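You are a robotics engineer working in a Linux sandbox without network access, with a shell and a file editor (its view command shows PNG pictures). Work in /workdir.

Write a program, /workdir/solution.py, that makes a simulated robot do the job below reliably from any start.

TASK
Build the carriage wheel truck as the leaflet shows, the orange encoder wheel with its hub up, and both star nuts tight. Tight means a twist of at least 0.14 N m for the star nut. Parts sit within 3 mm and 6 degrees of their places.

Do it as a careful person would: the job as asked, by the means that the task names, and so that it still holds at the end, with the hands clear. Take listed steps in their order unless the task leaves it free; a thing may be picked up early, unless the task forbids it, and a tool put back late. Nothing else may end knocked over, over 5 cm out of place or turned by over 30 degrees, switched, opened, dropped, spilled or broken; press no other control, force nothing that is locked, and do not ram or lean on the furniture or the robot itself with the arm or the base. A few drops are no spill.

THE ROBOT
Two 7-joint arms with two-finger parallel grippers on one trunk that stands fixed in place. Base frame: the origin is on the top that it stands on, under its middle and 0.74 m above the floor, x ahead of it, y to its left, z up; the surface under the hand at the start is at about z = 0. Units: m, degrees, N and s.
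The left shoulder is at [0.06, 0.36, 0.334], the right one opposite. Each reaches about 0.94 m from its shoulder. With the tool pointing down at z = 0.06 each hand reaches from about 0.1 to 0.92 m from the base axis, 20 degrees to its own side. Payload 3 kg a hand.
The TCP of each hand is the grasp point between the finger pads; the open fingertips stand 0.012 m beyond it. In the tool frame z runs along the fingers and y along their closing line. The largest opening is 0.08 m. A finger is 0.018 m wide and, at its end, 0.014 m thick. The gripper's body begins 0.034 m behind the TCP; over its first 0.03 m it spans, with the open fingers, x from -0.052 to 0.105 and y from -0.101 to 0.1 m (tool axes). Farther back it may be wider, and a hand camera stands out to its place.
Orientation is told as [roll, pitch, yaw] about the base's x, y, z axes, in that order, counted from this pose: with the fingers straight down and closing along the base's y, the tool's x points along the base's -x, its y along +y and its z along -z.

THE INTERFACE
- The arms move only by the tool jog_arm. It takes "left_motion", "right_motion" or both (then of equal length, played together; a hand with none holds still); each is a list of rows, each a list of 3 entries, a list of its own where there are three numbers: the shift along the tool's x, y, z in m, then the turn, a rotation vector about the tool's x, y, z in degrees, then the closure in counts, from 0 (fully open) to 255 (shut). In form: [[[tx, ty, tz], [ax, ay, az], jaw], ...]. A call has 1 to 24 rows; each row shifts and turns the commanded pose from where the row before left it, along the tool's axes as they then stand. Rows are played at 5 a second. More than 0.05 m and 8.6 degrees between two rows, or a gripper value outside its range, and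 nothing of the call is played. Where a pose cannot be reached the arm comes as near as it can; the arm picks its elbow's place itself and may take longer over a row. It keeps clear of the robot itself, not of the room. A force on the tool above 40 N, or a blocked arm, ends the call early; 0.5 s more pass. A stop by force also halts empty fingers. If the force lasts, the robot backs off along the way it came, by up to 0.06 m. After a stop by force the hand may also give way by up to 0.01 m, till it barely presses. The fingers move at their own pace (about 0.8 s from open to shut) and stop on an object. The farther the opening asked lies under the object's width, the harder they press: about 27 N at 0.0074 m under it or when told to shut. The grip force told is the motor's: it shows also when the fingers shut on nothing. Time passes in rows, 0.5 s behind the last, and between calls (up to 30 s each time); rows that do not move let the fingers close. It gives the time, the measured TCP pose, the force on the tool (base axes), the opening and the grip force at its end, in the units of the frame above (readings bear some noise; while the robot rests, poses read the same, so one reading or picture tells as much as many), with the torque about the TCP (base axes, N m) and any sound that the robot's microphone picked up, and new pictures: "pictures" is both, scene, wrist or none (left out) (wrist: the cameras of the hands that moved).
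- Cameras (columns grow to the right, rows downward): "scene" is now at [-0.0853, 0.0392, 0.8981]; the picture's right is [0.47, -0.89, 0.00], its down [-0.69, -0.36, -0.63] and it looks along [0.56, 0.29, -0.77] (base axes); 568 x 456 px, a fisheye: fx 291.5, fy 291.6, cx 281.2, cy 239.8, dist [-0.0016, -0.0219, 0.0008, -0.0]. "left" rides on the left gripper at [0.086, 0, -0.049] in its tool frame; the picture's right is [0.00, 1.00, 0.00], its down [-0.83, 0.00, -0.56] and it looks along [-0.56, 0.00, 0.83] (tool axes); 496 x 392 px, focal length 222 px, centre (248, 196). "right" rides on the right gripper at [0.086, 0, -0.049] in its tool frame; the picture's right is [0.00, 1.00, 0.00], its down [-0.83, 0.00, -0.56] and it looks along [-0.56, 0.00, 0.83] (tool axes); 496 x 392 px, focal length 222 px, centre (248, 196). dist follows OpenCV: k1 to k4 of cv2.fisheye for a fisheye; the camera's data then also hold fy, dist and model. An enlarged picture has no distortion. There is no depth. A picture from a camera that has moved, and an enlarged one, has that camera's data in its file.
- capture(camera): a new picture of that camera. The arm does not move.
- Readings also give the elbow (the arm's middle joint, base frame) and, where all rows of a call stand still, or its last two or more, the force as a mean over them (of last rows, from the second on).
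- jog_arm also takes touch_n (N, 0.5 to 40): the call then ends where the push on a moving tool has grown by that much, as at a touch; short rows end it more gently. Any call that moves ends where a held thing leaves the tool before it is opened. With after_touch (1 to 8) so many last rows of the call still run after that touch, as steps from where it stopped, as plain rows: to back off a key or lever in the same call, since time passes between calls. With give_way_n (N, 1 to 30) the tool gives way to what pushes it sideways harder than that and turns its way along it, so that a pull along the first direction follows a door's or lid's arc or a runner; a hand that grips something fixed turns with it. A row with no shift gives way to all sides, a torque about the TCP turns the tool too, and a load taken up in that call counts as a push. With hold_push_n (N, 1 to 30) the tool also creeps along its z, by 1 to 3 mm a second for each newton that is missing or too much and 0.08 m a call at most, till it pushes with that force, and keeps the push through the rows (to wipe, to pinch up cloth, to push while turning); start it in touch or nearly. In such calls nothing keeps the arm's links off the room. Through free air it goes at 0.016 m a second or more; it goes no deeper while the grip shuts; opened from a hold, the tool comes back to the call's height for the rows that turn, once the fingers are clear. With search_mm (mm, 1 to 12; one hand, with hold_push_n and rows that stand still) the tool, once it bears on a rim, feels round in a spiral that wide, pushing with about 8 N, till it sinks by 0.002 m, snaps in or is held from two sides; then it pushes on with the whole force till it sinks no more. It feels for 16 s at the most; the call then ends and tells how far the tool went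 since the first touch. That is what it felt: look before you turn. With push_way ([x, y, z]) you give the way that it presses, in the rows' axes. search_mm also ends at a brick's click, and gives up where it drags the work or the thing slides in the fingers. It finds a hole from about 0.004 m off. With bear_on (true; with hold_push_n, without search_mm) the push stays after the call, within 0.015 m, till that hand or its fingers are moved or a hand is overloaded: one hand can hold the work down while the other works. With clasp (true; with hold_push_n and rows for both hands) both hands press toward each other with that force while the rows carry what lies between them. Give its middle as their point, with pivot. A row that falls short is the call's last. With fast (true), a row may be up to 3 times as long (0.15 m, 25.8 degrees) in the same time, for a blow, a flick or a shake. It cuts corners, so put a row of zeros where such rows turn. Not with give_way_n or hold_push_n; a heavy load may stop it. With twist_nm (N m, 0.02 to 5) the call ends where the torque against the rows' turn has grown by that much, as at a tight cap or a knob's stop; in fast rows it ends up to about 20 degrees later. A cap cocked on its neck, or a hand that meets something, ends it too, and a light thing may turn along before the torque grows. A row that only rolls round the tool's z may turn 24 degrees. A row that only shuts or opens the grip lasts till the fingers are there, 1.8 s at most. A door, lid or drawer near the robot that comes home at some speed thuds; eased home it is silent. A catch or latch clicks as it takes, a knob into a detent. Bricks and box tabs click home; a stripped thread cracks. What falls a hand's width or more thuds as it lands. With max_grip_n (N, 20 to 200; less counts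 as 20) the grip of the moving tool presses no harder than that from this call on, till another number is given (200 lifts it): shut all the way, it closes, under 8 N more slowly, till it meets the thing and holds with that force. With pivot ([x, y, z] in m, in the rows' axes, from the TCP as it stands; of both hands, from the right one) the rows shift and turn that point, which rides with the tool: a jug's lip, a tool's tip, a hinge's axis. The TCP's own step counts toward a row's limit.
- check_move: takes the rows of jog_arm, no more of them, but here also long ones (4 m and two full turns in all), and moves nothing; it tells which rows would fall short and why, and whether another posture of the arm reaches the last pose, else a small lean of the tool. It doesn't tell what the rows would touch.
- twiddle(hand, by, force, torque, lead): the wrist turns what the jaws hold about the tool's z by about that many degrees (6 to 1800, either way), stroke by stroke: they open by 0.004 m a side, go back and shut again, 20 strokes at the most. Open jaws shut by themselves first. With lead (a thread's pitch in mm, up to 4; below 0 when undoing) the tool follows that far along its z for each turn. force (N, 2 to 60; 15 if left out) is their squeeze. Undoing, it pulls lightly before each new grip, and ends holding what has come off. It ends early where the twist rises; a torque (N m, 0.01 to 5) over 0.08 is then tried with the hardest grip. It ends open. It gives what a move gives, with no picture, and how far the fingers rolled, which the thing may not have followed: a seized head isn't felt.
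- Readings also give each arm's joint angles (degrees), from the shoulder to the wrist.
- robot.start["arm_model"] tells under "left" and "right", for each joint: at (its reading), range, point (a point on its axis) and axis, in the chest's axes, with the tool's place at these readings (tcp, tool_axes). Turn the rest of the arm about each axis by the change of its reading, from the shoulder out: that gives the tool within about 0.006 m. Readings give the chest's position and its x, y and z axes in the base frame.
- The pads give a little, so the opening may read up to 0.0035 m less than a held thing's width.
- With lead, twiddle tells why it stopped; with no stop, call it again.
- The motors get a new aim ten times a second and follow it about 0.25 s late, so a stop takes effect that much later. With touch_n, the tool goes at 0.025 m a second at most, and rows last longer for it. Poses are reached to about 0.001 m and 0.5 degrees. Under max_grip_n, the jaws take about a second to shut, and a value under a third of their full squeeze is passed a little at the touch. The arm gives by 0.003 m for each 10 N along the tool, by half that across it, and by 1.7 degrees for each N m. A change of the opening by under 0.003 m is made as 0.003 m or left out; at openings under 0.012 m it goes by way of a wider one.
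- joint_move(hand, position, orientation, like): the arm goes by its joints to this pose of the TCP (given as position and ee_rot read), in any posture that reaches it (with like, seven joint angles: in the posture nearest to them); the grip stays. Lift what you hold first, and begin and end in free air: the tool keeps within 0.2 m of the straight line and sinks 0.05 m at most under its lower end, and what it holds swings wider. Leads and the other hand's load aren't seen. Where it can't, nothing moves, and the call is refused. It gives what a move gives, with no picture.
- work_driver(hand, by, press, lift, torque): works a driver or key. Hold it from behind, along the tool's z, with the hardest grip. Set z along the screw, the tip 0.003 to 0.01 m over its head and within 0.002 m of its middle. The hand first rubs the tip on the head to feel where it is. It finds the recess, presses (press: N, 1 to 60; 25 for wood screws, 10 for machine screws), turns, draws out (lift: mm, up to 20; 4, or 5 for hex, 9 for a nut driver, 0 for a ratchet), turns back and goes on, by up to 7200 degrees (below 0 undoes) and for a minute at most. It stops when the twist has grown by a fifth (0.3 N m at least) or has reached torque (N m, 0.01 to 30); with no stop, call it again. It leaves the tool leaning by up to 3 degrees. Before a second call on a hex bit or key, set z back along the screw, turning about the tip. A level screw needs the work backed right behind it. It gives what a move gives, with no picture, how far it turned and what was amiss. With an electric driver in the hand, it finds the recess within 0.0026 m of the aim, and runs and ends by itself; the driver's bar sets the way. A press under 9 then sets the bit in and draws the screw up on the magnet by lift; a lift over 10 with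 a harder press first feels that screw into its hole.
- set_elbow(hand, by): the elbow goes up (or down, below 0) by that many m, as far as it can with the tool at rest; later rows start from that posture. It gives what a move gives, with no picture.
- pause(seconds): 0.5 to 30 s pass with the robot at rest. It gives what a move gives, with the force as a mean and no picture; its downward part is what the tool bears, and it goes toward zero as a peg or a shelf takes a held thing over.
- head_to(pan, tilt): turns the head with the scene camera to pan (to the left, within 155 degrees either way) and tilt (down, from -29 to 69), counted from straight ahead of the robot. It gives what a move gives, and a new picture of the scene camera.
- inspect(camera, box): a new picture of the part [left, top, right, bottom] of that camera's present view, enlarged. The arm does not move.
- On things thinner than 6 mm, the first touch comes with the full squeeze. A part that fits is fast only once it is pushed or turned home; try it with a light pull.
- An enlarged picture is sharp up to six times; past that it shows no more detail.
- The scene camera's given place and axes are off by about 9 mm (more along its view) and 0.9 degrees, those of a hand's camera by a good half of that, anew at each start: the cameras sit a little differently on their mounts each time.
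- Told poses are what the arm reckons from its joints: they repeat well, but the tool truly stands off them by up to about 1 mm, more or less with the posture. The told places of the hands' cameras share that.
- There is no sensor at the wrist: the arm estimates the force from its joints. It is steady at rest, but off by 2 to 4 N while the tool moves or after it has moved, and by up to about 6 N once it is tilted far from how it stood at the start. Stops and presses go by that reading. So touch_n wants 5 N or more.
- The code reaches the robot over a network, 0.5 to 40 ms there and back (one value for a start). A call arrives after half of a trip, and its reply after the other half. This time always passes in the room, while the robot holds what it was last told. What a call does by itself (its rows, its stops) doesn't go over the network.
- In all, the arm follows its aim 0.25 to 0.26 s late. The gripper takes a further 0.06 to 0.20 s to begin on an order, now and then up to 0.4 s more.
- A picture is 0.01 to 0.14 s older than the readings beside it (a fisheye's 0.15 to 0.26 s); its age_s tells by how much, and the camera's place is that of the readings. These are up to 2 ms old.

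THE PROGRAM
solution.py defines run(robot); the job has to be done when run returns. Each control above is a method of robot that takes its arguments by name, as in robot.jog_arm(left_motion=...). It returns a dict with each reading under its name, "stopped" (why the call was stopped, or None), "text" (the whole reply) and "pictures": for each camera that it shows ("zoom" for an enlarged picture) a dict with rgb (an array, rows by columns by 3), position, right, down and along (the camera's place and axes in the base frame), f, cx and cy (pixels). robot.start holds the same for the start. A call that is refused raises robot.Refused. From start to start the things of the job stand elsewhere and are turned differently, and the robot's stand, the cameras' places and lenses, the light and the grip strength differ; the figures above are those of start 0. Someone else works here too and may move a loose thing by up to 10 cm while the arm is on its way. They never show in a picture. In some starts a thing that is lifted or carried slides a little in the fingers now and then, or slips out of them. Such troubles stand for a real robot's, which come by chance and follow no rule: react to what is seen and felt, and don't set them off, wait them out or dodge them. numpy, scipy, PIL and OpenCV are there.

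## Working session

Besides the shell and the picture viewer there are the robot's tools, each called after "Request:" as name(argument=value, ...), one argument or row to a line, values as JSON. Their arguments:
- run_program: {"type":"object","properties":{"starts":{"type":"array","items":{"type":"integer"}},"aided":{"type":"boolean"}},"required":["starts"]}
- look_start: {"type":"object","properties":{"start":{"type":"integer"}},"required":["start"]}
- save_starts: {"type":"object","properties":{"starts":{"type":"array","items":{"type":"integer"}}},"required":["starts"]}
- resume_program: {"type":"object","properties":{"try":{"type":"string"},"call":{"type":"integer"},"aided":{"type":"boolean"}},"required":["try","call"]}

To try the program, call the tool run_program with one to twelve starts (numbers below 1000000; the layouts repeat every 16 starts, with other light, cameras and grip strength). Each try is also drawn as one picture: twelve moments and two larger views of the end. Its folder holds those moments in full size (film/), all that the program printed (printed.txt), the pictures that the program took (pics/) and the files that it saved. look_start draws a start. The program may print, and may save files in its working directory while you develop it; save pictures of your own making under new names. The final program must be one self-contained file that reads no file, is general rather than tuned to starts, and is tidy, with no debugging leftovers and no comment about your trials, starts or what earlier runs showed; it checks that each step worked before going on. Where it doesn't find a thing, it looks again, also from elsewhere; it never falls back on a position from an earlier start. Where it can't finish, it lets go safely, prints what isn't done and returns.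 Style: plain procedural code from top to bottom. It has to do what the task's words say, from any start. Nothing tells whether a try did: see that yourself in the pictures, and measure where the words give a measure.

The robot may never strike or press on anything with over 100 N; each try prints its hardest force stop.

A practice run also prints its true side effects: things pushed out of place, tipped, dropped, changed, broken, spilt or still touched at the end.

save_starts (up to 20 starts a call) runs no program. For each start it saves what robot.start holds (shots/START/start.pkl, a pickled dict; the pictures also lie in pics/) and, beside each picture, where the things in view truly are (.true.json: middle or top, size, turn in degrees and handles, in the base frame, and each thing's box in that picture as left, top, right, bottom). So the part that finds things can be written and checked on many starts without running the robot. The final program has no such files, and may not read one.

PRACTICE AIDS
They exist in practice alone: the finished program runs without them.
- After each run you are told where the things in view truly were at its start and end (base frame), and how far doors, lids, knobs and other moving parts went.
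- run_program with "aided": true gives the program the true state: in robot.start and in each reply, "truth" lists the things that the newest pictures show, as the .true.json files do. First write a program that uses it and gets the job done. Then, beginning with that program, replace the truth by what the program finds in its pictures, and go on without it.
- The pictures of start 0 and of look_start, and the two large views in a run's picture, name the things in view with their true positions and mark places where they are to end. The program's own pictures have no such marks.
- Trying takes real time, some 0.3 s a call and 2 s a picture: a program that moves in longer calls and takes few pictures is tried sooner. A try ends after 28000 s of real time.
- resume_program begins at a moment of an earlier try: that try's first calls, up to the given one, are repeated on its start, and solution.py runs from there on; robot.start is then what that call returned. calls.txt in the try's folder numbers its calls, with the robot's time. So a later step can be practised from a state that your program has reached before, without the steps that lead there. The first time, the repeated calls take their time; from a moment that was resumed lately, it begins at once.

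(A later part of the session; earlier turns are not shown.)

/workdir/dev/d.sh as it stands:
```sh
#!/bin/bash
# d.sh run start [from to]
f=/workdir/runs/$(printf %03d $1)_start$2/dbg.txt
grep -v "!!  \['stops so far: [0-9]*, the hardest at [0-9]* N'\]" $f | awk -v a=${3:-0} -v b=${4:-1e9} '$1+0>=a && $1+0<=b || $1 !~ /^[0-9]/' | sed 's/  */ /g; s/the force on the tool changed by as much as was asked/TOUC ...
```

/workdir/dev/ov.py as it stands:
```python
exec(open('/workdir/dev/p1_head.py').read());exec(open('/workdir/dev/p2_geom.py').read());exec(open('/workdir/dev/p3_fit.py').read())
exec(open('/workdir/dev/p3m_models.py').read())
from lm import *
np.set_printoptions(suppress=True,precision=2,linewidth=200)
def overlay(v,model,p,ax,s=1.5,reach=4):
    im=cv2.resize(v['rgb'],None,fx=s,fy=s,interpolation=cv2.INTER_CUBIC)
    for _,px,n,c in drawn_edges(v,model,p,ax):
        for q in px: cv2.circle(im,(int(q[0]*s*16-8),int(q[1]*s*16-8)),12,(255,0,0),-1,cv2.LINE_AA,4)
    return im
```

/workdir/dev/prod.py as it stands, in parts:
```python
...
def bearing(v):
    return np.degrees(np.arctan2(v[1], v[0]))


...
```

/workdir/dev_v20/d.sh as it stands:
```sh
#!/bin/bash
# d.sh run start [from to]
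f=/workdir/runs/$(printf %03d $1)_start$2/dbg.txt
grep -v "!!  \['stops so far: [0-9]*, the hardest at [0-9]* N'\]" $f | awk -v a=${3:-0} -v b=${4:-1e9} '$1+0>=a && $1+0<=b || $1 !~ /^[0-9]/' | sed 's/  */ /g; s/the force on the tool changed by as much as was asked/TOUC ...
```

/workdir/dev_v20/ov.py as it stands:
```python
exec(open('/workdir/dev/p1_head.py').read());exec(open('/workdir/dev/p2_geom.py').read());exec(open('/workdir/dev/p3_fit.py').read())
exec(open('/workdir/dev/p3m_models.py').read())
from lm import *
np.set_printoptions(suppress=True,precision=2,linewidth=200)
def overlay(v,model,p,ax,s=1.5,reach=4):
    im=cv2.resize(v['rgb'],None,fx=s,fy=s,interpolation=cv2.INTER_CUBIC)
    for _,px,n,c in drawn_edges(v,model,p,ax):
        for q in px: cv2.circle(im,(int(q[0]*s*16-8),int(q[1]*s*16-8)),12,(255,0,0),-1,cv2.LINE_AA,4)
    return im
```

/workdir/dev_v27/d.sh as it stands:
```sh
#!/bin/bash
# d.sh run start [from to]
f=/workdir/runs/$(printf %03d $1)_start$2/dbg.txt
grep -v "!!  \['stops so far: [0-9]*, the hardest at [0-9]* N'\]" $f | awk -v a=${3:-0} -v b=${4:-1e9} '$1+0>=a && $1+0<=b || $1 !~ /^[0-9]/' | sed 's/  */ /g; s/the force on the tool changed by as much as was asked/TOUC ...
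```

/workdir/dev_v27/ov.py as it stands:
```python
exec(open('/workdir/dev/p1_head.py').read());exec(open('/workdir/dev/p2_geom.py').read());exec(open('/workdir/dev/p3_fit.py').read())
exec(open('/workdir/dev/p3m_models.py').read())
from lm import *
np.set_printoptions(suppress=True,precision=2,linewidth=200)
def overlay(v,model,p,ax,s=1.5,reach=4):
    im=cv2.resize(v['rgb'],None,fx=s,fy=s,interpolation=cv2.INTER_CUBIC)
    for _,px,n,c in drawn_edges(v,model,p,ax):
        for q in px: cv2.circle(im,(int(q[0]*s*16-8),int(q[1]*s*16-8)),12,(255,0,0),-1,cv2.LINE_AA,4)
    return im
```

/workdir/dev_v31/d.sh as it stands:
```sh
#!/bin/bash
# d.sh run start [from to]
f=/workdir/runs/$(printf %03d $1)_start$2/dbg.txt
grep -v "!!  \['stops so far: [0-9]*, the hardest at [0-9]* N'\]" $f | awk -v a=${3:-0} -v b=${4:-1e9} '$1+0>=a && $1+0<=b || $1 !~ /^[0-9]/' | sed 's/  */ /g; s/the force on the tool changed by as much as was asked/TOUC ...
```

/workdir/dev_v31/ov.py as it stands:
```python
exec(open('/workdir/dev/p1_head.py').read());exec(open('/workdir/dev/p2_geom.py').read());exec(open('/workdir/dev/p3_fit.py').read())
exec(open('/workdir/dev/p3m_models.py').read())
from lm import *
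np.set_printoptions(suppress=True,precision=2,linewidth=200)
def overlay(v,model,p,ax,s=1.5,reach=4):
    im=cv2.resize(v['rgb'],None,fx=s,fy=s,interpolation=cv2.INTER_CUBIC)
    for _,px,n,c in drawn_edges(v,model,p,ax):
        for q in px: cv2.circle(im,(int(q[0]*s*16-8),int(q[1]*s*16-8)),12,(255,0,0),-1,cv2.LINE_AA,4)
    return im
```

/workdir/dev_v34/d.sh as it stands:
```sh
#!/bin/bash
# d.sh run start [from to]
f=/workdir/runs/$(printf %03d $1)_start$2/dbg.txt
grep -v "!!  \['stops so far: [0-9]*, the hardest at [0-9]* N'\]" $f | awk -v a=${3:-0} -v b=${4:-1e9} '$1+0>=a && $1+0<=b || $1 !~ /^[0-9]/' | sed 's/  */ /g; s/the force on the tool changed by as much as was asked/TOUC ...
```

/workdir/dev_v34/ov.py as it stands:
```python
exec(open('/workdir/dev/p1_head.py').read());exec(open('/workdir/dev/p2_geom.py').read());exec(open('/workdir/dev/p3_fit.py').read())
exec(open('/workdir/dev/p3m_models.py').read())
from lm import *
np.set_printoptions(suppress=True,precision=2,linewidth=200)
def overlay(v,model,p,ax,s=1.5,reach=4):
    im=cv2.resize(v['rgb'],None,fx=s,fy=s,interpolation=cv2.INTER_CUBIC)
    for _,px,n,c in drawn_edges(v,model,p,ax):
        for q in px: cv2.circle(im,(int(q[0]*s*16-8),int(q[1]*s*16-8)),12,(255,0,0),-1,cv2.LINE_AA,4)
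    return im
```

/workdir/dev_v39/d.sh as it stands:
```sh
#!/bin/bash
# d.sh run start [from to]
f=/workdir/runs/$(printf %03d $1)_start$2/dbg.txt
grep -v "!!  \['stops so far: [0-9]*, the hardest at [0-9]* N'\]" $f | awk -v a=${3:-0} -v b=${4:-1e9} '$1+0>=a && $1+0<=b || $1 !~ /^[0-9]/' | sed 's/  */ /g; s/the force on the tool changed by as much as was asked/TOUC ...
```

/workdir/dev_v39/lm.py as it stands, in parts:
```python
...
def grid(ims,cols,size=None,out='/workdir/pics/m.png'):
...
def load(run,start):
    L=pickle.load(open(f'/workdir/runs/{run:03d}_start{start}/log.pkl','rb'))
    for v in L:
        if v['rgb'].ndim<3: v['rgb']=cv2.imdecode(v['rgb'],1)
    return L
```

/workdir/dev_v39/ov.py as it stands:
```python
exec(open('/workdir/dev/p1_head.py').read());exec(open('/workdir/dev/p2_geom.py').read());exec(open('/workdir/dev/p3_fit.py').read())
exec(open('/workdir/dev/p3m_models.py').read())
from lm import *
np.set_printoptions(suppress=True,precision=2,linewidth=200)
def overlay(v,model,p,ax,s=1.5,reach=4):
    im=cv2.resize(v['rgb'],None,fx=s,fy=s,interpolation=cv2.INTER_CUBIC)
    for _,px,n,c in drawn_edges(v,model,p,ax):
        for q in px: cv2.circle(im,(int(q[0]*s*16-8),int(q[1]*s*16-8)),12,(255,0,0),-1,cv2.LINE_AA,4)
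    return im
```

Request:
run_program(
  starts=[140,142,155,171,150,151,152,153,154,156,167,176],
)

```text
start 140: the program ran to its end; ended at 946 s after 819 calls; force stops 0; side effects: none; picture: runs/054_start140/film.png
truly, at the start (base frame, m): truck plate middle [0.339, 0.179, 0.038], turned -90.0 degrees; grooved wheel middle [0.321, -0.02, 0.009], turned -20.0 degrees; grooved wheel middle [0.373, -0.174, 0.009], turned 130.0 degrees; encoder wheel middle [0.265, -0.296, 0.013], turned 74.0 degrees; keeper bar middle [0.464, 0.173, 0.005], turned -94.0 degrees; star nut middle [0.382, 0.381, 0.008], turned -13.0 degrees; star nut middle [0.194, -0.137, 0.008], turned 176.0 degrees; leaflet middle [0.645, 0.145, 0.133], turned -92.0 degrees
truly, at the end (base frame, m): truck plate middle [0.338, 0.179, 0.038], turned -90.0 degrees; grooved wheel middle [0.338, 0.099, 0.033], turned -25.0 degrees; grooved wheel middle [0.339, 0.259, 0.033], turned 170.0 degrees; keeper bar middle [0.337, 0.178, 0.057], turned -90.0 degrees; star nut middle [0.338, 0.099, 0.071], turned -45.0 degrees; star nut middle [0.338, 0.259, 0.071], turned -174.0 degrees
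946 The truck is built and both star nuts are tight.
real 1035 cpu 54 pics 152 checks 88 calls 819 elbow 0.40

start 142: the program ran to its end; ended at 1136 s after 1020 calls; force stops 0; side effects: none; picture: runs/054_start142/film.png
truly, at the start (base frame, m): truck plate middle [0.201, 0.013, 0.038], turned 18.0 degrees; grooved wheel middle [0.362, 0.205, 0.009], turned -164.0 degrees; brass spacer middle [0.438, 0.007, 0.005], turned -97.0 degrees; grooved wheel middle [0.124, -0.146, 0.009], turned 127.0 degrees; encoder wheel middle [0.22, -0.125, 0.013], turned 105.0 degrees; keeper bar middle [0.315, -0.219, 0.005], turned -114.0 degrees; star nut middle [0.3, 0.382, 0.008], turned 114.0 degrees; star nut middle [0.462, -0.194, 0.008], turned 175.0 degrees; leaflet middle [0.639, 0.105, 0.133], turned -96.0 degrees
truly, at the end (base frame, m): truck plate middle [0.2, 0.012, 0.038], turned 19.0 degrees; grooved wheel middle [0.125, -0.014, 0.033], turned 12.0 degrees; grooved wheel middle [0.276, 0.038, 0.033], turned 170.0 degrees; encoder wheel middle [0.201, 0.011, 0.039], turned -135.0 degrees; keeper bar middle [0.201, 0.012, 0.057], turned -161.0 degrees; star nut middle [0.276, 0.038, 0.071], turned -25.0 degrees; star nut middle [0.125, -0.014, 0.071], turned 143.0 degrees
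145 Trouble: the wheel has slipped out of the fingers.
508 Trouble: the nut is not down.
631 Trouble: the nut is not down.
651 Trouble: the nut is not seen in the middle of the fingers.
1136 The truck is built and both star nuts are tight.
real 1171 cpu 83 pics 173 checks 139 calls 1020 elbow 0.43

start 155: the program ran to its end; ended at 1089 s after 946 calls; force stops 0; side effects: none; picture: runs/054_start155/film.png
truly, at the start (base frame, m): truck plate middle [0.258, 0.038, 0.038], turned -94.0 degrees; grooved wheel middle [0.113, 0.213, 0.009], turned 134.0 degrees; brass spacer middle [0.553, -0.241, 0.005], turned 118.0 degrees; grooved wheel middle [0.35, -0.243, 0.009], turned 60.0 degrees; encoder wheel middle [0.156, -0.09, 0.013], turned 41.0 degrees; keeper bar middle [0.434, 0.096, 0.005], turned 100.0 degrees; star nut middle [0.211, 0.208, 0.008], turned 91.0 degrees; star nut middle [0.439, -0.055, 0.008], turned 11.0 degrees; leaflet middle [0.648, 0.014, 0.133], turned -94.0 degrees
truly, at the end (base frame, m): truck plate middle [0.259, 0.038, 0.038], turned -94.0 degrees; grooved wheel middle [0.265, 0.118, 0.033], turned -63.0 degrees; brass spacer middle [0.253, -0.042, 0.047], turned -23.0 degrees; brass spacer middle [0.265, 0.117, 0.047], turned -55.0 degrees; grooved wheel middle [0.253, -0.043, 0.033], turned 97.0 degrees; encoder wheel middle [0.258, 0.038, 0.039], turned 45.0 degrees; keeper bar middle [0.259, 0.038, 0.057], turned 86.0 degrees; star nut middle [0.265, 0.117, 0.071], turned 82.0 degrees; star nut middle [0.252, -0.042, 0.071], turned 75.0 degrees
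36 Trouble: the spacer is no longer there.
434 Trouble: the bar has slipped out of the fingers.
1089 The truck is built and both star nuts are tight.
real 1137 cpu 67 pics 165 checks 112 calls 946 elbow 0.35

start 171: the program ran to its end; ended at 1017 s after 877 calls; force stops 0; side effects: none; picture: runs/054_start171/film.png
truly, at the start (base frame, m): truck plate middle [0.258, 0.038, 0.038], turned -94.0 degrees; brass spacer middle [0.366, -0.039, 0.005], turned 44.0 degrees; grooved wheel middle [0.113, 0.213, 0.009], turned 134.0 degrees; brass spacer middle [0.493, 0.041, 0.005], turned -111.0 degrees; brass spacer middle [0.553, -0.241, 0.005], turned 118.0 degrees; grooved wheel middle [0.35, -0.243, 0.009], turned 60.0 degrees; encoder wheel middle [0.156, -0.09, 0.013], turned 41.0 degrees; keeper bar middle [0.434, 0.096, 0.005], turned 100.0 degrees; star nut middle [0.211, 0.208, 0.008], turned 91.0 degrees; star nut middle [0.439, -0.055, 0.008], turned 11.0 degrees; leaflet middle [0.648, 0.014, 0.133], turned -94.0 degrees
truly, at the end (base frame, m): truck plate middle [0.258, 0.037, 0.038], turned -95.0 degrees; grooved wheel middle [0.265, 0.117, 0.033], turned -63.0 degrees; brass spacer middle [0.265, 0.116, 0.047], turned -28.0 degrees; grooved wheel middle [0.252, -0.042, 0.033], turned 97.0 degrees; keeper bar middle [0.257, 0.036, 0.057], turned 86.0 degrees; star nut middle [0.252, -0.043, 0.071], turned 89.0 degrees; star nut middle [0.264, 0.117, 0.071], turned 8.0 degrees
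1017 The truck is built and both star nuts are tight.
real 1057 cpu 49 pics 151 checks 103 calls 877 elbow 0.44

start 150: the program ran to its end; ended at 1045 s after 881 calls; force stops 0; side effects: none; picture: runs/054_start150/film.png
truly, at the start (base frame, m): truck plate middle [0.3, -0.072, 0.038], turned -90.0 degrees; brass spacer middle [0.449, -0.157, 0.005], turned -98.0 degrees; grooved wheel middle [0.288, 0.132, 0.009], turned -64.0 degrees; brass spacer middle [0.491, -0.171, 0.005], turned -114.0 degrees; brass spacer middle [0.399, -0.106, 0.005], turned 52.0 degrees; grooved wheel middle [0.188, -0.126, 0.009], turned -113.0 degrees; encoder wheel middle [0.289, -0.32, 0.013], turned -85.0 degrees; keeper bar middle [0.463, 0.165, 0.005], turned 101.0 degrees; star nut middle [0.204, 0.198, 0.008], turned 128.0 degrees; star nut middle [0.324, -0.399, 0.008], turned 58.0 degrees; leaflet middle [0.649, -0.022, 0.133], turned -85.0 degrees
truly, at the end (base frame, m): truck plate middle [0.298, -0.072, 0.038], turned -90.0 degrees; grooved wheel middle [0.298, -0.152, 0.033], turned -62.0 degrees; brass spacer middle [0.299, -0.152, 0.047], turned 106.0 degrees; grooved wheel middle [0.299, 0.008, 0.033], turned -169.0 degrees; encoder wheel middle [0.298, -0.072, 0.039], turned -15.0 degrees; keeper bar middle [0.298, -0.071, 0.057], turned 90.0 degrees; star nut middle [0.298, 0.008, 0.071], turned 110.0 degrees; star nut middle [0.298, -0.152, 0.071], turned 122.0 degrees; eyelet bar middle [0.42, 0.85, 0.014], turned -96.0 degrees
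1045 The truck is built and both star nuts are tight.
real 1082 cpu 48 pics 160 checks 67 calls 881 elbow 0.41

start 151: the program ran to its end; ended at 1056 s after 895 calls; force stops 1, the hardest at 40 N; side effects: none; picture: runs/054_start151/film.png
truly, at the start (base frame, m): truck plate middle [0.267, 0.057, 0.038], turned -88.0 degrees; grooved wheel middle [0.405, 0.44, 0.009], turned 46.0 degrees; grooved wheel middle [0.169, -0.041, 0.009], turned -80.0 degrees; encoder wheel middle [0.305, -0.339, 0.013], turned 39.0 degrees; keeper bar middle [0.374, 0.037, 0.005], turned 73.0 degrees; star nut middle [0.406, 0.19, 0.008], turned -80.0 degrees; star nut middle [0.445, -0.21, 0.008], turned 177.0 degrees; leaflet middle [0.568, 0.163, 0.133], turned -95.0 degrees
truly, at the end (base frame, m): truck plate middle [0.266, 0.056, 0.038], turned -89.0 degrees; grooved wheel middle [0.268, -0.023, 0.033], turned -32.0 degrees; grooved wheel middle [0.264, 0.136, 0.033], turned -128.0 degrees; keeper bar middle [0.266, 0.057, 0.057], turned 91.0 degrees; star nut middle [0.264, 0.136, 0.071], turned -162.0 degrees; star nut middle [0.268, -0.023, 0.071], turned -144.0 degrees
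322 Trouble: the encoder is no longer there.
1056 The truck is built and both star nuts are tight.
real 1124 cpu 68 pics 163 checks 81 calls 895 elbow 0.40

start 152: the program ran to its end; ended at 952 s after 816 calls; force stops 0; side effects: none; picture: runs/054_start152/film.png
truly, at the start (base frame, m): truck plate middle [0.3, 0.101, 0.038], turned -90.0 degrees; brass spacer middle [0.332, 0.319, 0.005], turned -84.0 degrees; grooved wheel middle [0.412, 0.187, 0.009], turned 69.0 degrees; brass spacer middle [0.368, -0.063, 0.005], turned 32.0 degrees; grooved wheel middle [0.352, -0.199, 0.009], turned 165.0 degrees; encoder wheel middle [0.424, -0.01, 0.013], turned 16.0 degrees; keeper bar middle [0.088, 0.129, 0.005], turned -95.0 degrees; star nut middle [0.191, 0.119, 0.008], turned 143.0 degrees; star nut middle [0.229, -0.074, 0.008], turned -64.0 degrees; leaflet middle [0.624, 0.08, 0.133], turned -84.0 degrees
truly, at the end (base frame, m): truck plate middle [0.299, 0.101, 0.038], turned -90.0 degrees; grooved wheel middle [0.299, 0.021, 0.033], turned 11.0 degrees; grooved wheel middle [0.299, 0.18, 0.033], turned -170.0 degrees; keeper bar middle [0.299, 0.101, 0.057], turned -90.0 degrees; star nut middle [0.299, 0.181, 0.071], turned 78.0 degrees; star nut middle [0.299, 0.021, 0.071], turned -67.0 degrees
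952 The truck is built and both star nuts are tight.
real 1024 cpu 45 pics 149 checks 83 calls 816 elbow 0.40

start 153: the program ran to its end; ended at 491 s after 907 calls; force stops 0; side effects: none; picture: runs/054_start153/film.png
truly, at the start (base frame, m): truck plate middle [0.293, -0.056, 0.038], turned -87.0 degrees; grooved wheel middle [0.4, -0.189, 0.009], turned 63.0 degrees; brass spacer middle [0.358, -0.303, 0.005], turned -142.0 degrees; grooved wheel middle [0.279, -0.496, 0.009], turned 156.0 degrees; encoder wheel middle [0.322, -0.231, 0.013], turned -11.0 degrees; keeper bar middle [0.423, -0.035, 0.005], turned -81.0 degrees; star nut middle [0.331, 0.298, 0.008], turned 11.0 degrees; star nut middle [0.298, -0.325, 0.008], turned 99.0 degrees; leaflet middle [0.614, -0.065, 0.133], turned -75.0 degrees
truly, at the end (base frame, m): truck plate middle [0.293, -0.056, 0.038], turned -87.0 degrees; brass spacer middle [0.289, 0.024, 0.047], turned -175.0 degrees; grooved wheel middle [0.297, -0.136, 0.033], turned 108.0 degrees; brass spacer middle [0.297, -0.136, 0.047], turned -173.0 degrees; grooved wheel middle [0.29, 0.024, 0.033], turned -129.0 degrees; encoder wheel middle [0.321, -0.23, 0.013], turned -13.0 degrees; keeper bar middle [0.423, -0.035, 0.005], turned -81.0 degrees; star nut middle [0.331, 0.298, 0.008], turned 11.0 degrees; star nut middle [0.298, -0.325, 0.008], turned 99.0 degrees; leaflet middle [0.614, -0.065, 0.133], turned -75.0 degrees; eyelet bar middle [0.42, 0.85, 0.014], turned -96.0 degrees
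92 Trouble: the spacer is no longer there.
378 Trouble: the arm fell short.
393 Trouble: the arm fell short.
395 Trouble: the arm fell short.
426 Trouble: the arm fell short.
428 Trouble: the arm fell short.
430 Trouble: the arm fell short.
432 Trouble: the arm fell short.
434 Trouble: the arm fell short.
436 Trouble: the arm fell short.
438 Trouble: the arm fell short.
440 Trouble: the arm fell short.
443 Trouble: the arm fell short.
445 Trouble: the arm fell short.
447 Trouble: the arm fell short.
449 Trouble: the arm fell short.
451 Trouble: the arm fell short.
453 Trouble: the arm fell short.
455 Trouble: the arm fell short.
458 Trouble: the arm fell short.
460 Trouble: the arm fell short.
462 Trouble: the arm fell short.
464 Trouble: the arm fell short.
466 Trouble: the arm fell short.
468 Trouble: the arm fell short.
470 Trouble: the arm fell short.
472 Trouble: the arm fell short.
475 Trouble: the arm fell short.
477 Trouble: the arm fell short.
479 Trouble: the arm fell short.
481 Trouble: the arm fell short.
483 Trouble: the arm fell short.
485 Trouble: the arm fell short.
491 Not done: encoder, bar, nut, nut.
real 453 cpu 39 pics 89 checks 464 calls 907 elbow 0.47

start 154: the program ran to its end; ended at 1016 s after 910 calls; force stops 0; side effects: none; picture: runs/054_start154/film.png
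truly, at the start (base frame, m): truck plate middle [0.341, 0.097, 0.038], turned -7.0 degrees; grooved wheel middle [0.416, 0.275, 0.009], turned -35.0 degrees; grooved wheel middle [0.224, -0.278, 0.009], turned -158.0 degrees; encoder wheel middle [0.106, 0.077, 0.013], turned -75.0 degrees; keeper bar middle [0.423, -0.078, 0.005], turned 75.0 degrees; star nut middle [0.346, 0.347, 0.008], turned -166.0 degrees; star nut middle [0.532, -0.122, 0.008], turned -126.0 degrees; leaflet middle [0.66, 0.209, 0.133], turned -92.0 degrees
truly, at the end (base frame, m): truck plate middle [0.34, 0.098, 0.038], turned -8.0 degrees; grooved wheel middle [0.42, 0.088, 0.033], turned -61.0 degrees; grooved wheel middle [0.262, 0.108, 0.033], turned -132.0 degrees; keeper bar middle [0.341, 0.098, 0.057], turned -8.0 degrees; star nut middle [0.261, 0.109, 0.071], turned 75.0 degrees; star nut middle [0.42, 0.087, 0.071], turned 168.0 degrees
33 Trouble: the spacer is no longer there.
1016 The truck is built and both star nuts are tight.
real 1098 cpu 46 pics 162 checks 94 calls 910 elbow 0.35

start 156: the program ran to its end; ended at 1017 s after 899 calls; force stops 0; side effects: none; picture: runs/054_start156/film.png
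truly, at the start (base frame, m): truck plate middle [0.339, 0.179, 0.038], turned -90.0 degrees; grooved wheel middle [0.321, -0.02, 0.009], turned -20.0 degrees; grooved wheel middle [0.373, -0.174, 0.009], turned 130.0 degrees; encoder wheel middle [0.265, -0.296, 0.013], turned 74.0 degrees; keeper bar middle [0.464, 0.173, 0.005], turned -94.0 degrees; star nut middle [0.382, 0.381, 0.008], turned -13.0 degrees; star nut middle [0.194, -0.137, 0.008], turned 176.0 degrees; leaflet middle [0.645, 0.145, 0.133], turned -92.0 degrees
truly, at the end (base frame, m): truck plate middle [0.338, 0.179, 0.038], turned -90.0 degrees; grooved wheel middle [0.338, 0.098, 0.033], turned -21.0 degrees; grooved wheel middle [0.338, 0.258, 0.033], turned 171.0 degrees; encoder wheel middle [0.338, 0.179, 0.039], turned 143.0 degrees; keeper bar middle [0.337, 0.178, 0.057], turned 90.0 degrees; star nut middle [0.338, 0.099, 0.071], turned -120.0 degrees; star nut middle [0.338, 0.259, 0.071], turned -173.0 degrees
1017 The truck is built and both star nuts are tight.
real 1070 cpu 52 pics 151 checks 85 calls 899 elbow 0.40

start 167: the program ran to its end; ended at 1066 s after 932 calls; force stops 0; side effects: none; picture: runs/054_start167/film.png
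truly, at the start (base frame, m): truck plate middle [0.267, 0.057, 0.038], turned -88.0 degrees; grooved wheel middle [0.405, 0.44, 0.009], turned 46.0 degrees; grooved wheel middle [0.169, -0.041, 0.009], turned -80.0 degrees; encoder wheel middle [0.305, -0.339, 0.013], turned 39.0 degrees; keeper bar middle [0.374, 0.037, 0.005], turned 73.0 degrees; star nut middle [0.406, 0.19, 0.008], turned -80.0 degrees; star nut middle [0.445, -0.21, 0.008], turned 177.0 degrees; leaflet middle [0.568, 0.163, 0.133], turned -95.0 degrees
truly, at the end (base frame, m): truck plate middle [0.267, 0.059, 0.038], turned -88.0 degrees; grooved wheel middle [0.27, -0.022, 0.033], turned -29.0 degrees; grooved wheel middle [0.265, 0.138, 0.033], turned 39.0 degrees; keeper bar middle [0.267, 0.059, 0.057], turned 92.0 degrees; star nut middle [0.27, -0.021, 0.071], turned -160.0 degrees; star nut middle [0.265, 0.139, 0.071], turned 169.0 degrees
86 Trouble: the arm fell short.
1066 The truck is built and both star nuts are tight.
real 1131 cpu 60 pics 159 checks 95 calls 932 elbow 0.42

start 176: the program ran to its end; ended at 999 s after 847 calls; force stops 0; side effects: none; picture: runs/054_start176/film.png
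truly, at the start (base frame, m): truck plate middle [0.318, 0.087, 0.038], turned -88.0 degrees; grooved wheel middle [0.435, 0.226, 0.009], turned 141.0 degrees; grooved wheel middle [0.3, -0.136, 0.009], turned -40.0 degrees; encoder wheel middle [0.282, -0.368, 0.013], turned 124.0 degrees; keeper bar middle [0.446, -0.015, 0.005], turned 113.0 degrees; star nut middle [0.193, 0.124, 0.008], turned 74.0 degrees; star nut middle [0.139, 0.008, 0.008], turned -166.0 degrees; leaflet middle [0.619, 0.202, 0.133], turned -89.0 degrees
truly, at the end (base frame, m): truck plate middle [0.316, 0.087, 0.038], turned -88.0 degrees; brass spacer middle [0.313, 0.167, 0.047], turned 171.0 degrees; grooved wheel middle [0.319, 0.006, 0.033], turned 77.0 degrees; grooved wheel middle [0.313, 0.167, 0.033], turned -27.0 degrees; keeper bar middle [0.316, 0.087, 0.057], turned 92.0 degrees; star nut middle [0.314, 0.167, 0.071], turned 140.0 degrees; star nut middle [0.319, 0.007, 0.071], turned 126.0 degrees
80 Trouble: the spacer is no longer there.
999 The truck is built and both star nuts are tight.
real 1087 cpu 53 pics 158 checks 72 calls 847 elbow 0.45
```

```bash
cd /workdir/dev; W=290 ./d.sh 54 153 335 432; W=290 ./d.sh 54 153 484 500
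```

```text
 338.4 #367 goto right [288.1 23.3 61.4 y104.2 l30.3] of 21 checks 63 elbows [[-2, 38, 65], [6, -18, 61]]
 339.4 #369 held True [-8.41 -0.07 14.01] lean 30.2 skew -0.14 w 0.0169 v73 sh 0.62 0.61
 345.3 #372 held True [-8.26 -0.08 13.95] lean 29.9 skew -0.18 w 0.0169 v74 sh 0.70
 345.3 #373 stays True [ 0.16 -0.75 0.34] v75 sh 0.69
 359.6 #389 aim [-0.39 0.43 -0.24]
 361.2 #390 lowered [288.7 23.3 85.0 y104.3 l30.1] to 85.0
 362.2 #392 held True [-7.74 -0.04 13.82] lean 29.2 skew -0.13 w 0.0169 v76 sh 0.70
 364.0 #393 lowered [288.5 22.9 60.9 y104.3 l30.2] to 61.4
 364.0 #393 let_go right
 369.5 #398 goto right [341.4 -54.0 135.0 y2.5 l0.0] of 58 checks 65 elbows [[-2, 38, 65], [12, -30, 65]]
 370.5 #400 plate right [291.63 -56.64 0.31] 92.50 v77 sh 0.66 0.66
 370.5 #401 seat spacer -0.74 v78 sh 0.78
 370.5 #401 fill ('encoder', 0)
 370.5 #401 pick ('encoder', 0)
 370.5 #401 look_about
 374.7 #404 goto right [322.0 -230.0 25.0 y71.4 l0.0] of 45 checks 66 elbows [[-2, 38, 65], [11, -50, 63]]
 375.8 #406 stock 79 enc(323,-231)1.6 nut(302,-319)2.0
 375.8 #407 part True encoder [ 321.25 -230.88 -0.03] 0.0 v80 sh 1.00
 377.9 #409 !! ["right hand out of reach, approached as far as the arm can: row 1 (row 1: the arm would meet the robot's body; short by 0.011 m and 0.0 degrees)"] [('[320.9 -231.3 70.3 y71.6 l0.0]', 0.0268, [-0.4, 0.0, -0.5])]
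 377.9 #409 >>> Trouble: the arm fell short.
 377.9 #409 recover
 380.4 #413 fill ('encoder', 0)
 380.4 #413 pick ('encoder', 0)
 380.4 #413 look_about
 384.4 #416 goto right [341.3 -54.1 135.0 y2.5 l0.0] of 58 checks 69 elbows [[-2, 38, 65], [12, -30, 65]]
 385.5 #418 plate right [291.55 -56.47 0.19] 92.47 v81 sh 0.67 0.67
 389.0 #420 goto right [321.3 -230.9 25.0 y101.3 l0.0] of 45 checks 70 elbows [[-2, 38, 65], [10, -48, 64]]
 390.0 #422 stock 82 enc(323,-235)1.5 nut(302,-323)2.0
 390.0 #423 part True encoder [ 321.32 -231.01 -0.08] 0.0 v83 sh 0.97
 392.8 #425 !! ['right hand out of reach, approached as far as the arm can: row 1 (row 1: joint 4 at its end (1 is at the shoulder); short by 0.009 m and 0.0 degrees)'] [('[321.1 -230.5 68.6 y101.6 l-0.2]', 0.0268, [-0.5, 1.5, -0.5])]
 392.8 #425 >>> Trouble: the arm fell short.
 392.8 #425 recover
 395.2 #440 !! ['right hand out of reach, approached as far as the arm can: row 1 (row 1: joint 4 at its end (1 is at the shoulder); short by 0.024 m and 0.0 degrees)'] [('[321.3 -230.5 70.4 y101.6 l-0.2]', 0.0268, [-0.3, 1.6, -1.3])]
 395.2 #440 >>> Trouble: the arm fell short.
 395.2 #440 recover
 397.6 #444 fill ('encoder', 0)
 397.6 #444 pick ('encoder', 0)
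 397.6 #444 look_about
 402.4 #447 goto right [341.2 -54.0 135.0 y2.5 l0.0] of 58 checks 86 elbows [[-2, 38, 65], [12, -30, 65]]
 403.4 #449 plate right [291.86 -56.44 0.23] 92.53 v84 sh 0.64 0.64
 407.8 #451 goto right [321.3 -231.0 24.9 y131.3 l-0.0] of 45 checks 87 elbows [[-2, 38, 65], [10, -47, 64]]
 408.8 #453 stock 85 enc(324,-234)1.5 nut(302,-323)2.1
 408.8 #454 part True encoder [ 321.91 -230.98 -0.1 ] -0.0 v86 sh 0.99
 411.8 #456 !! ['right hand out of reach, approached as far as the arm can: row 1 (row 1: joint 4 at its end (1 is at the shoulder); short by 0.008 m and 0.0 degrees)'] [('[322.2 -231.5 67.6 y131.5 l-0.0]', 0.0268, [-1.0, 0.8, -0.3])]
 412.9 #458 part True encoder [ 321.42 -231.12 -0.02] -0.0 v87 sh 0.99
 419.1 #464 aim [0.28 0.32 0.02]
 423.5 #468 held True [-0.82 0.01 25.08] lean -0.0 skew 0.00 w 0.0151 v88 sh 0.97
 424.7 #482 !! ["right hand out of reach, approached as far as the arm can: row 1 (row 1: the arm would meet the robot's body; short by 0.005 m and 0.0 degrees)"] [('[321.3 -230.8 49.7 y131.1 l0.1]', 0.0151, [-0.6, 1.6, -1.7])]
 425.5 #483 !! ["right hand out of reach, approached as far as the arm can: row 1 (row 1: the arm would meet the robot's body; short by 0.035 m and 0.0 degrees)"] [('[321.4 -230.8 49.6 y131.1 l0.1]', 0.0151, [-0.4, 1.2, -1.1])]
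 425.5 #483 >>> Trouble: the arm fell short.
 425.5 #483 recover
 427.6 #498 !! ["right hand out of reach, approached as far as the arm can: row 1 (row 1: the arm would meet the robot's body; short by 0.035 m and 0.0 degrees)"] [('[321.3 -230.8 49.6 y131.1 l0.1]', 0.0151, [-0.4, 1.2, -1.2])]
 427.6 #498 >>> Trouble: the arm fell short.
 427.6 #498 recover
 429.8 #513 !! ["right hand out of reach, approached as far as the arm can: row 1 (row 1: the arm would meet the robot's body; short by 0.035 m and 0.0 degrees)"] [('[321.4 -230.8 49.6 y131.1 l0.1]', 0.0151, [-0.3, 1.2, -1.1])]
 429.8 #513 >>> Trouble: the arm fell short.
 429.8 #513 recover
 431.9 #528 !! ["right hand out of reach, approached as far as the arm can: row 1 (row 1: the arm would meet the robot's body; short by 0.035 m and 0.0 degrees)"] [('[321.3 -230.8 49.6 y131.1 l0.1]', 0.0151, [-0.4, 1.2, -1.2])]
 431.9 #528 >>> Trouble: the arm fell short.
 431.9 #528 recover
 485.3 #903 !! ["right hand out of reach, approached as far as the arm can: row 1 (row 1: the arm would meet the robot's body; short by 0.035 m and 0.0 degrees)"] [('[321.3 -230.8 49.6 y131.1 l0.1]', 0.0151, [-0.3, 1.4, -1.1])]
 485.3 #903 >>> Trouble: the arm fell short.
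 487.5 #904 !! ['row 8 (right hand): TOUCH'] [('[320.8 -231.2 25.0 y131.1 l0.1]', 0.0151, [0.4, 1.3, -0.3])]
 488.5 #905 !! ['row 2 (right hand): TOUCH'] [('[320.7 -231.0 25.0 y131.1 l0.1]', 0.0151, [0.7, 0.6, 0.0])]
 488.5 #905 lowered [320.7 -231.0 25.0 y131.1 l0.1] to 15.0
 491.2 #907 !! ["right hand out of reach, approached as far as the arm can: row 6 (row 6: the arm would meet the robot's body; short by 0.004 m and 0.0 degrees)"] [('[320.9 -231.2 43.9 y131.1 l0.1]', 0.0281, [-0.2, 1.4, -1.6])]
 491.2 #907 >>> Not done: encoder, bar, nut, nut.
```

```bash
cd /workdir/dev; echo ---142; W=200 ./d.sh 54 142 462 700 | grep -v " aim "; echo ---151; grep -n -B6 -A4 '!!' ../runs/054_start151/dbg.txt | grep -B7 -A4 '!!.*force' | grep -B7 -A4 '!!.*[0-9] N' | cut -c1-300
```

```text
---142
 468.8 #520 !! ['row 5 (right hand): TOUCH'] [('[125.3 -13.5 86.6 y19.4 l-0.5]', 0.031, [-0.9, -3.7, -0.4])]
 468.8 #520 lowered [125.3 -13.5 86.6 y19.4 l-0.5] to 86.8
 469.8 #522 held True [ 0.09 -0.02 17.05] lean -0.8 skew -44.38 w 0.031 v104 sh 0.89
 469.8 #522 let_go right
 471.6 #525 tighten ('nut', -1)
 477.4 #528 goto right [185.9 64.8 135.0 y108.0 l0.0] of 40 checks 78 elbows [[2, 33, 66], [6, -25, 64]]
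 478.4 #530 plate right [201.39 11.21 0.06] 18.10 v105 sh 0.55 0.55
 478.4 #531 seat nut 7.48 v106 sh 0.66
 483.1 #533 goto right [125.3 -13.6 79.1 y40.7 l0.0] of 103 checks 79 elbows [[2, 33, 66], [11, -32, 66]]
 490.9 #542 part True nut [125.52 -13.55 69.67] 26.1 v107 sh 0.59
 503.2 #549 part True nut [125.59 -13.66 69.14] 29.2 v108 sh 0.52
 506.6 #553 goto right [185.7 64.6 135.0 y108.1 l0.0] of 40 checks 81 elbows [[2, 33, 66], [6, -25, 64]]
 507.6 #555 plate right [201.42 11.24 -0.09] 18.20 v109 sh 0.52 0.52
 507.6 #556 seat nut 7.09 v110 sh 0.66
 507.6 #556 >>> Trouble: the nut is not down.
 507.6 #556 recover
 510.4 #558 fill ('nut', -1)
 510.4 #558 tighten ('nut', -1)
 513.8 #561 goto right [181.6 76.7 135.0 y108.2 l15.0] of 40 checks 83 elbows [[2, 33, 66], [3, -22, 63]]
 514.8 #563 plate right [201.39 10.98 -0.07] 18.14 v111 sh 0.68 0.68
 514.8 #564 seat nut 6.78 v112 sh 0.77
 519.6 #566 goto right [125.4 -13.9 78.9 y40.7 l0.0] of 103 checks 84 elbows [[2, 33, 66], [11, -32, 65]]
 527.4 #575 part True nut [125.32 -13.66 68.9 ] 0.5 v113 sh 0.57
 541.9 #584 part True nut [125.12 -13.93 68.57] 26.8 v114 sh 0.59
 554.8 #591 part True nut [125.37 -14.6 68.03] -0.1 v115 sh 0.58
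 571.3 #602 part True nut [125.24 -14.86 67.59] 26.4 v116 sh 0.57
 586.2 #611 part True nut [124.93 -15.2 67.21] 0.2 v117 sh 0.58
 598.9 #618 part True nut [124.79 -15.17 66.56] 23.0 v118 sh 0.54
 612.0 #625 part True nut [124.75 -15.11 66.39] 40.4 v119 sh 0.46
 626.5 #634 part True nut [124.39 -14.77 65.8 ] 41.4 v120 sh 0.46
 629.9 #638 goto right [181.7 76.4 135.0 y108.1 l15.0] of 40 checks 86 elbows [[2, 33, 66], [4, -22, 63]]
 630.9 #640 plate right [200.9 10.17 -0.21] 18.44 v121 sh 0.70 0.71
 630.9 #641 seat nut 4.06 v122 sh 0.77
 630.9 #641 >>> Trouble: the nut is not down.
 630.9 #641 recover
 633.2 #643 fill ('nut', -1)
 633.2 #643 tighten ('nut', -1)
 636.8 #646 goto right [184.9 63.4 135.0 y108.4 l0.0] of 40 checks 88 elbows [[2, 33, 66], [7, -25, 64]]
 637.8 #648 plate right [200.51 10.27 0.03] 18.47 v123 sh 0.55 0.55
 637.8 #649 seat nut 3.67 v124 sh 0.58
 643.1 #651 goto right [124.6 -15.1 79.0 y40.8 l0.0] of 103 checks 89 elbows [[2, 33, 66], [11, -32, 66]]
 650.9 #660 part False nut [124.63 -15.07 65.7 ] 0.0 v125 sh 0.43
 650.9 #660 >>> Trouble: the nut is not seen in the middle of the fingers.
 650.9 #660 recover
 653.0 #664 fill ('nut', -1)
 653.0 #664 tighten ('nut', -1)
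 657.8 #667 goto right [184.5 63.5 135.0 y108.5 l0.0] of 40 checks 92 elbows [[2, 33, 66], [6, -26, 64]]
 658.8 #669 plate right [200.41 10.21 0.03] 18.44 v126 sh 0.53 0.53
 658.8 #670 seat nut 3.91 v127 sh 0.57
 662.8 #672 goto right [124.5 -15.1 79.0 y10.8 l0.0] of 103 checks 93 elbows [[2, 33, 66], [11, -32, 65]]
 675.8 #687 part True nut [124.81 -14.64 65.81] 25.8 v128 sh 0.86
 688.5 #694 part True nut [124.69 -14.87 65.32] -0.1 v129 sh 0.83
---151
197- 383.9 #407   pick ('bar', 0)
198- 383.9 #407     look_about
199- 383.9 #407     slide_bar ('bar', '') ('bar', 0)
200- 393.1 #410       goto right [348.9 -101.1 23.9 y-2.0 l15.0] of 62 checks 53 elbows [[-11, 59, 49], [21, -27, 61]]
201- 394.1 #412       stock 88 nut(403,186)3.0 bar(372,36)2.8
202- 394.1 #413       part True bar [372.79  36.58  -0.08] 73.2 v89 sh 1.00
203: 398.8 #417       !!  ['stopped in row 5 (right hand): the force on the tool changed by as much as was asked'] [('[373.3 37.6 23.7 y-16.8 l14.9]', 0.0796, [-1.2, 0.1, 0.9])]
204: 400.6 #419       !!  ['stopped in row 2 (right hand): the force on the tool passed its limit at 40 N (the readings are from after the stop); the commanded pose is now the measured one'] [('[373.8 37.1 23.6 y-16.5 l14.6]', 0.0796, [0.7, -0.9, 2.2])]
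205- 402.8 #422     slid to [373.8  37.1   0. ] 73.52520695979297
206- 402.8 #422     look_about
207- 402.8 #422     slide_bar ('bar', '') ('bar', 0)
208- 410.9 #425       goto right [352.0 -101.2 23.9 y-1.5 l15.0] of 55 checks 55 elbows [[-11, 59, 49], [20, -27, 61]]
```

```bash
cd /workdir/dev; export OMP_NUM_THREADS=1; cat > t_nv.py <<'E'
exec(open('ov.py').read())
import sys
ims=[];C={}
for a in sys.argv[1:]:
    r,s,i=map(int,a.split(':'))
    if (r,s) not in C: C[r,s]=load(r,s)
    v=C[r,s][i]; p,ax,sh=v['fits'][-1]
    im=overlay(v,nut_model,p,ax); cv2.putText(im,'%s %.1f %.2f'%(a,bearing(ax[:,0]),sh),(5,25),0,0.8,(255,255,0),2); ims.append(im)
grid(ims,3,520)
E
python3 t_nv.py 54:142:107 54:142:108 54:142:113 54:142:117 54:142:118 54:142:119 54:142:120 54:142:125 54:142:128
```

```text
(no output)
```

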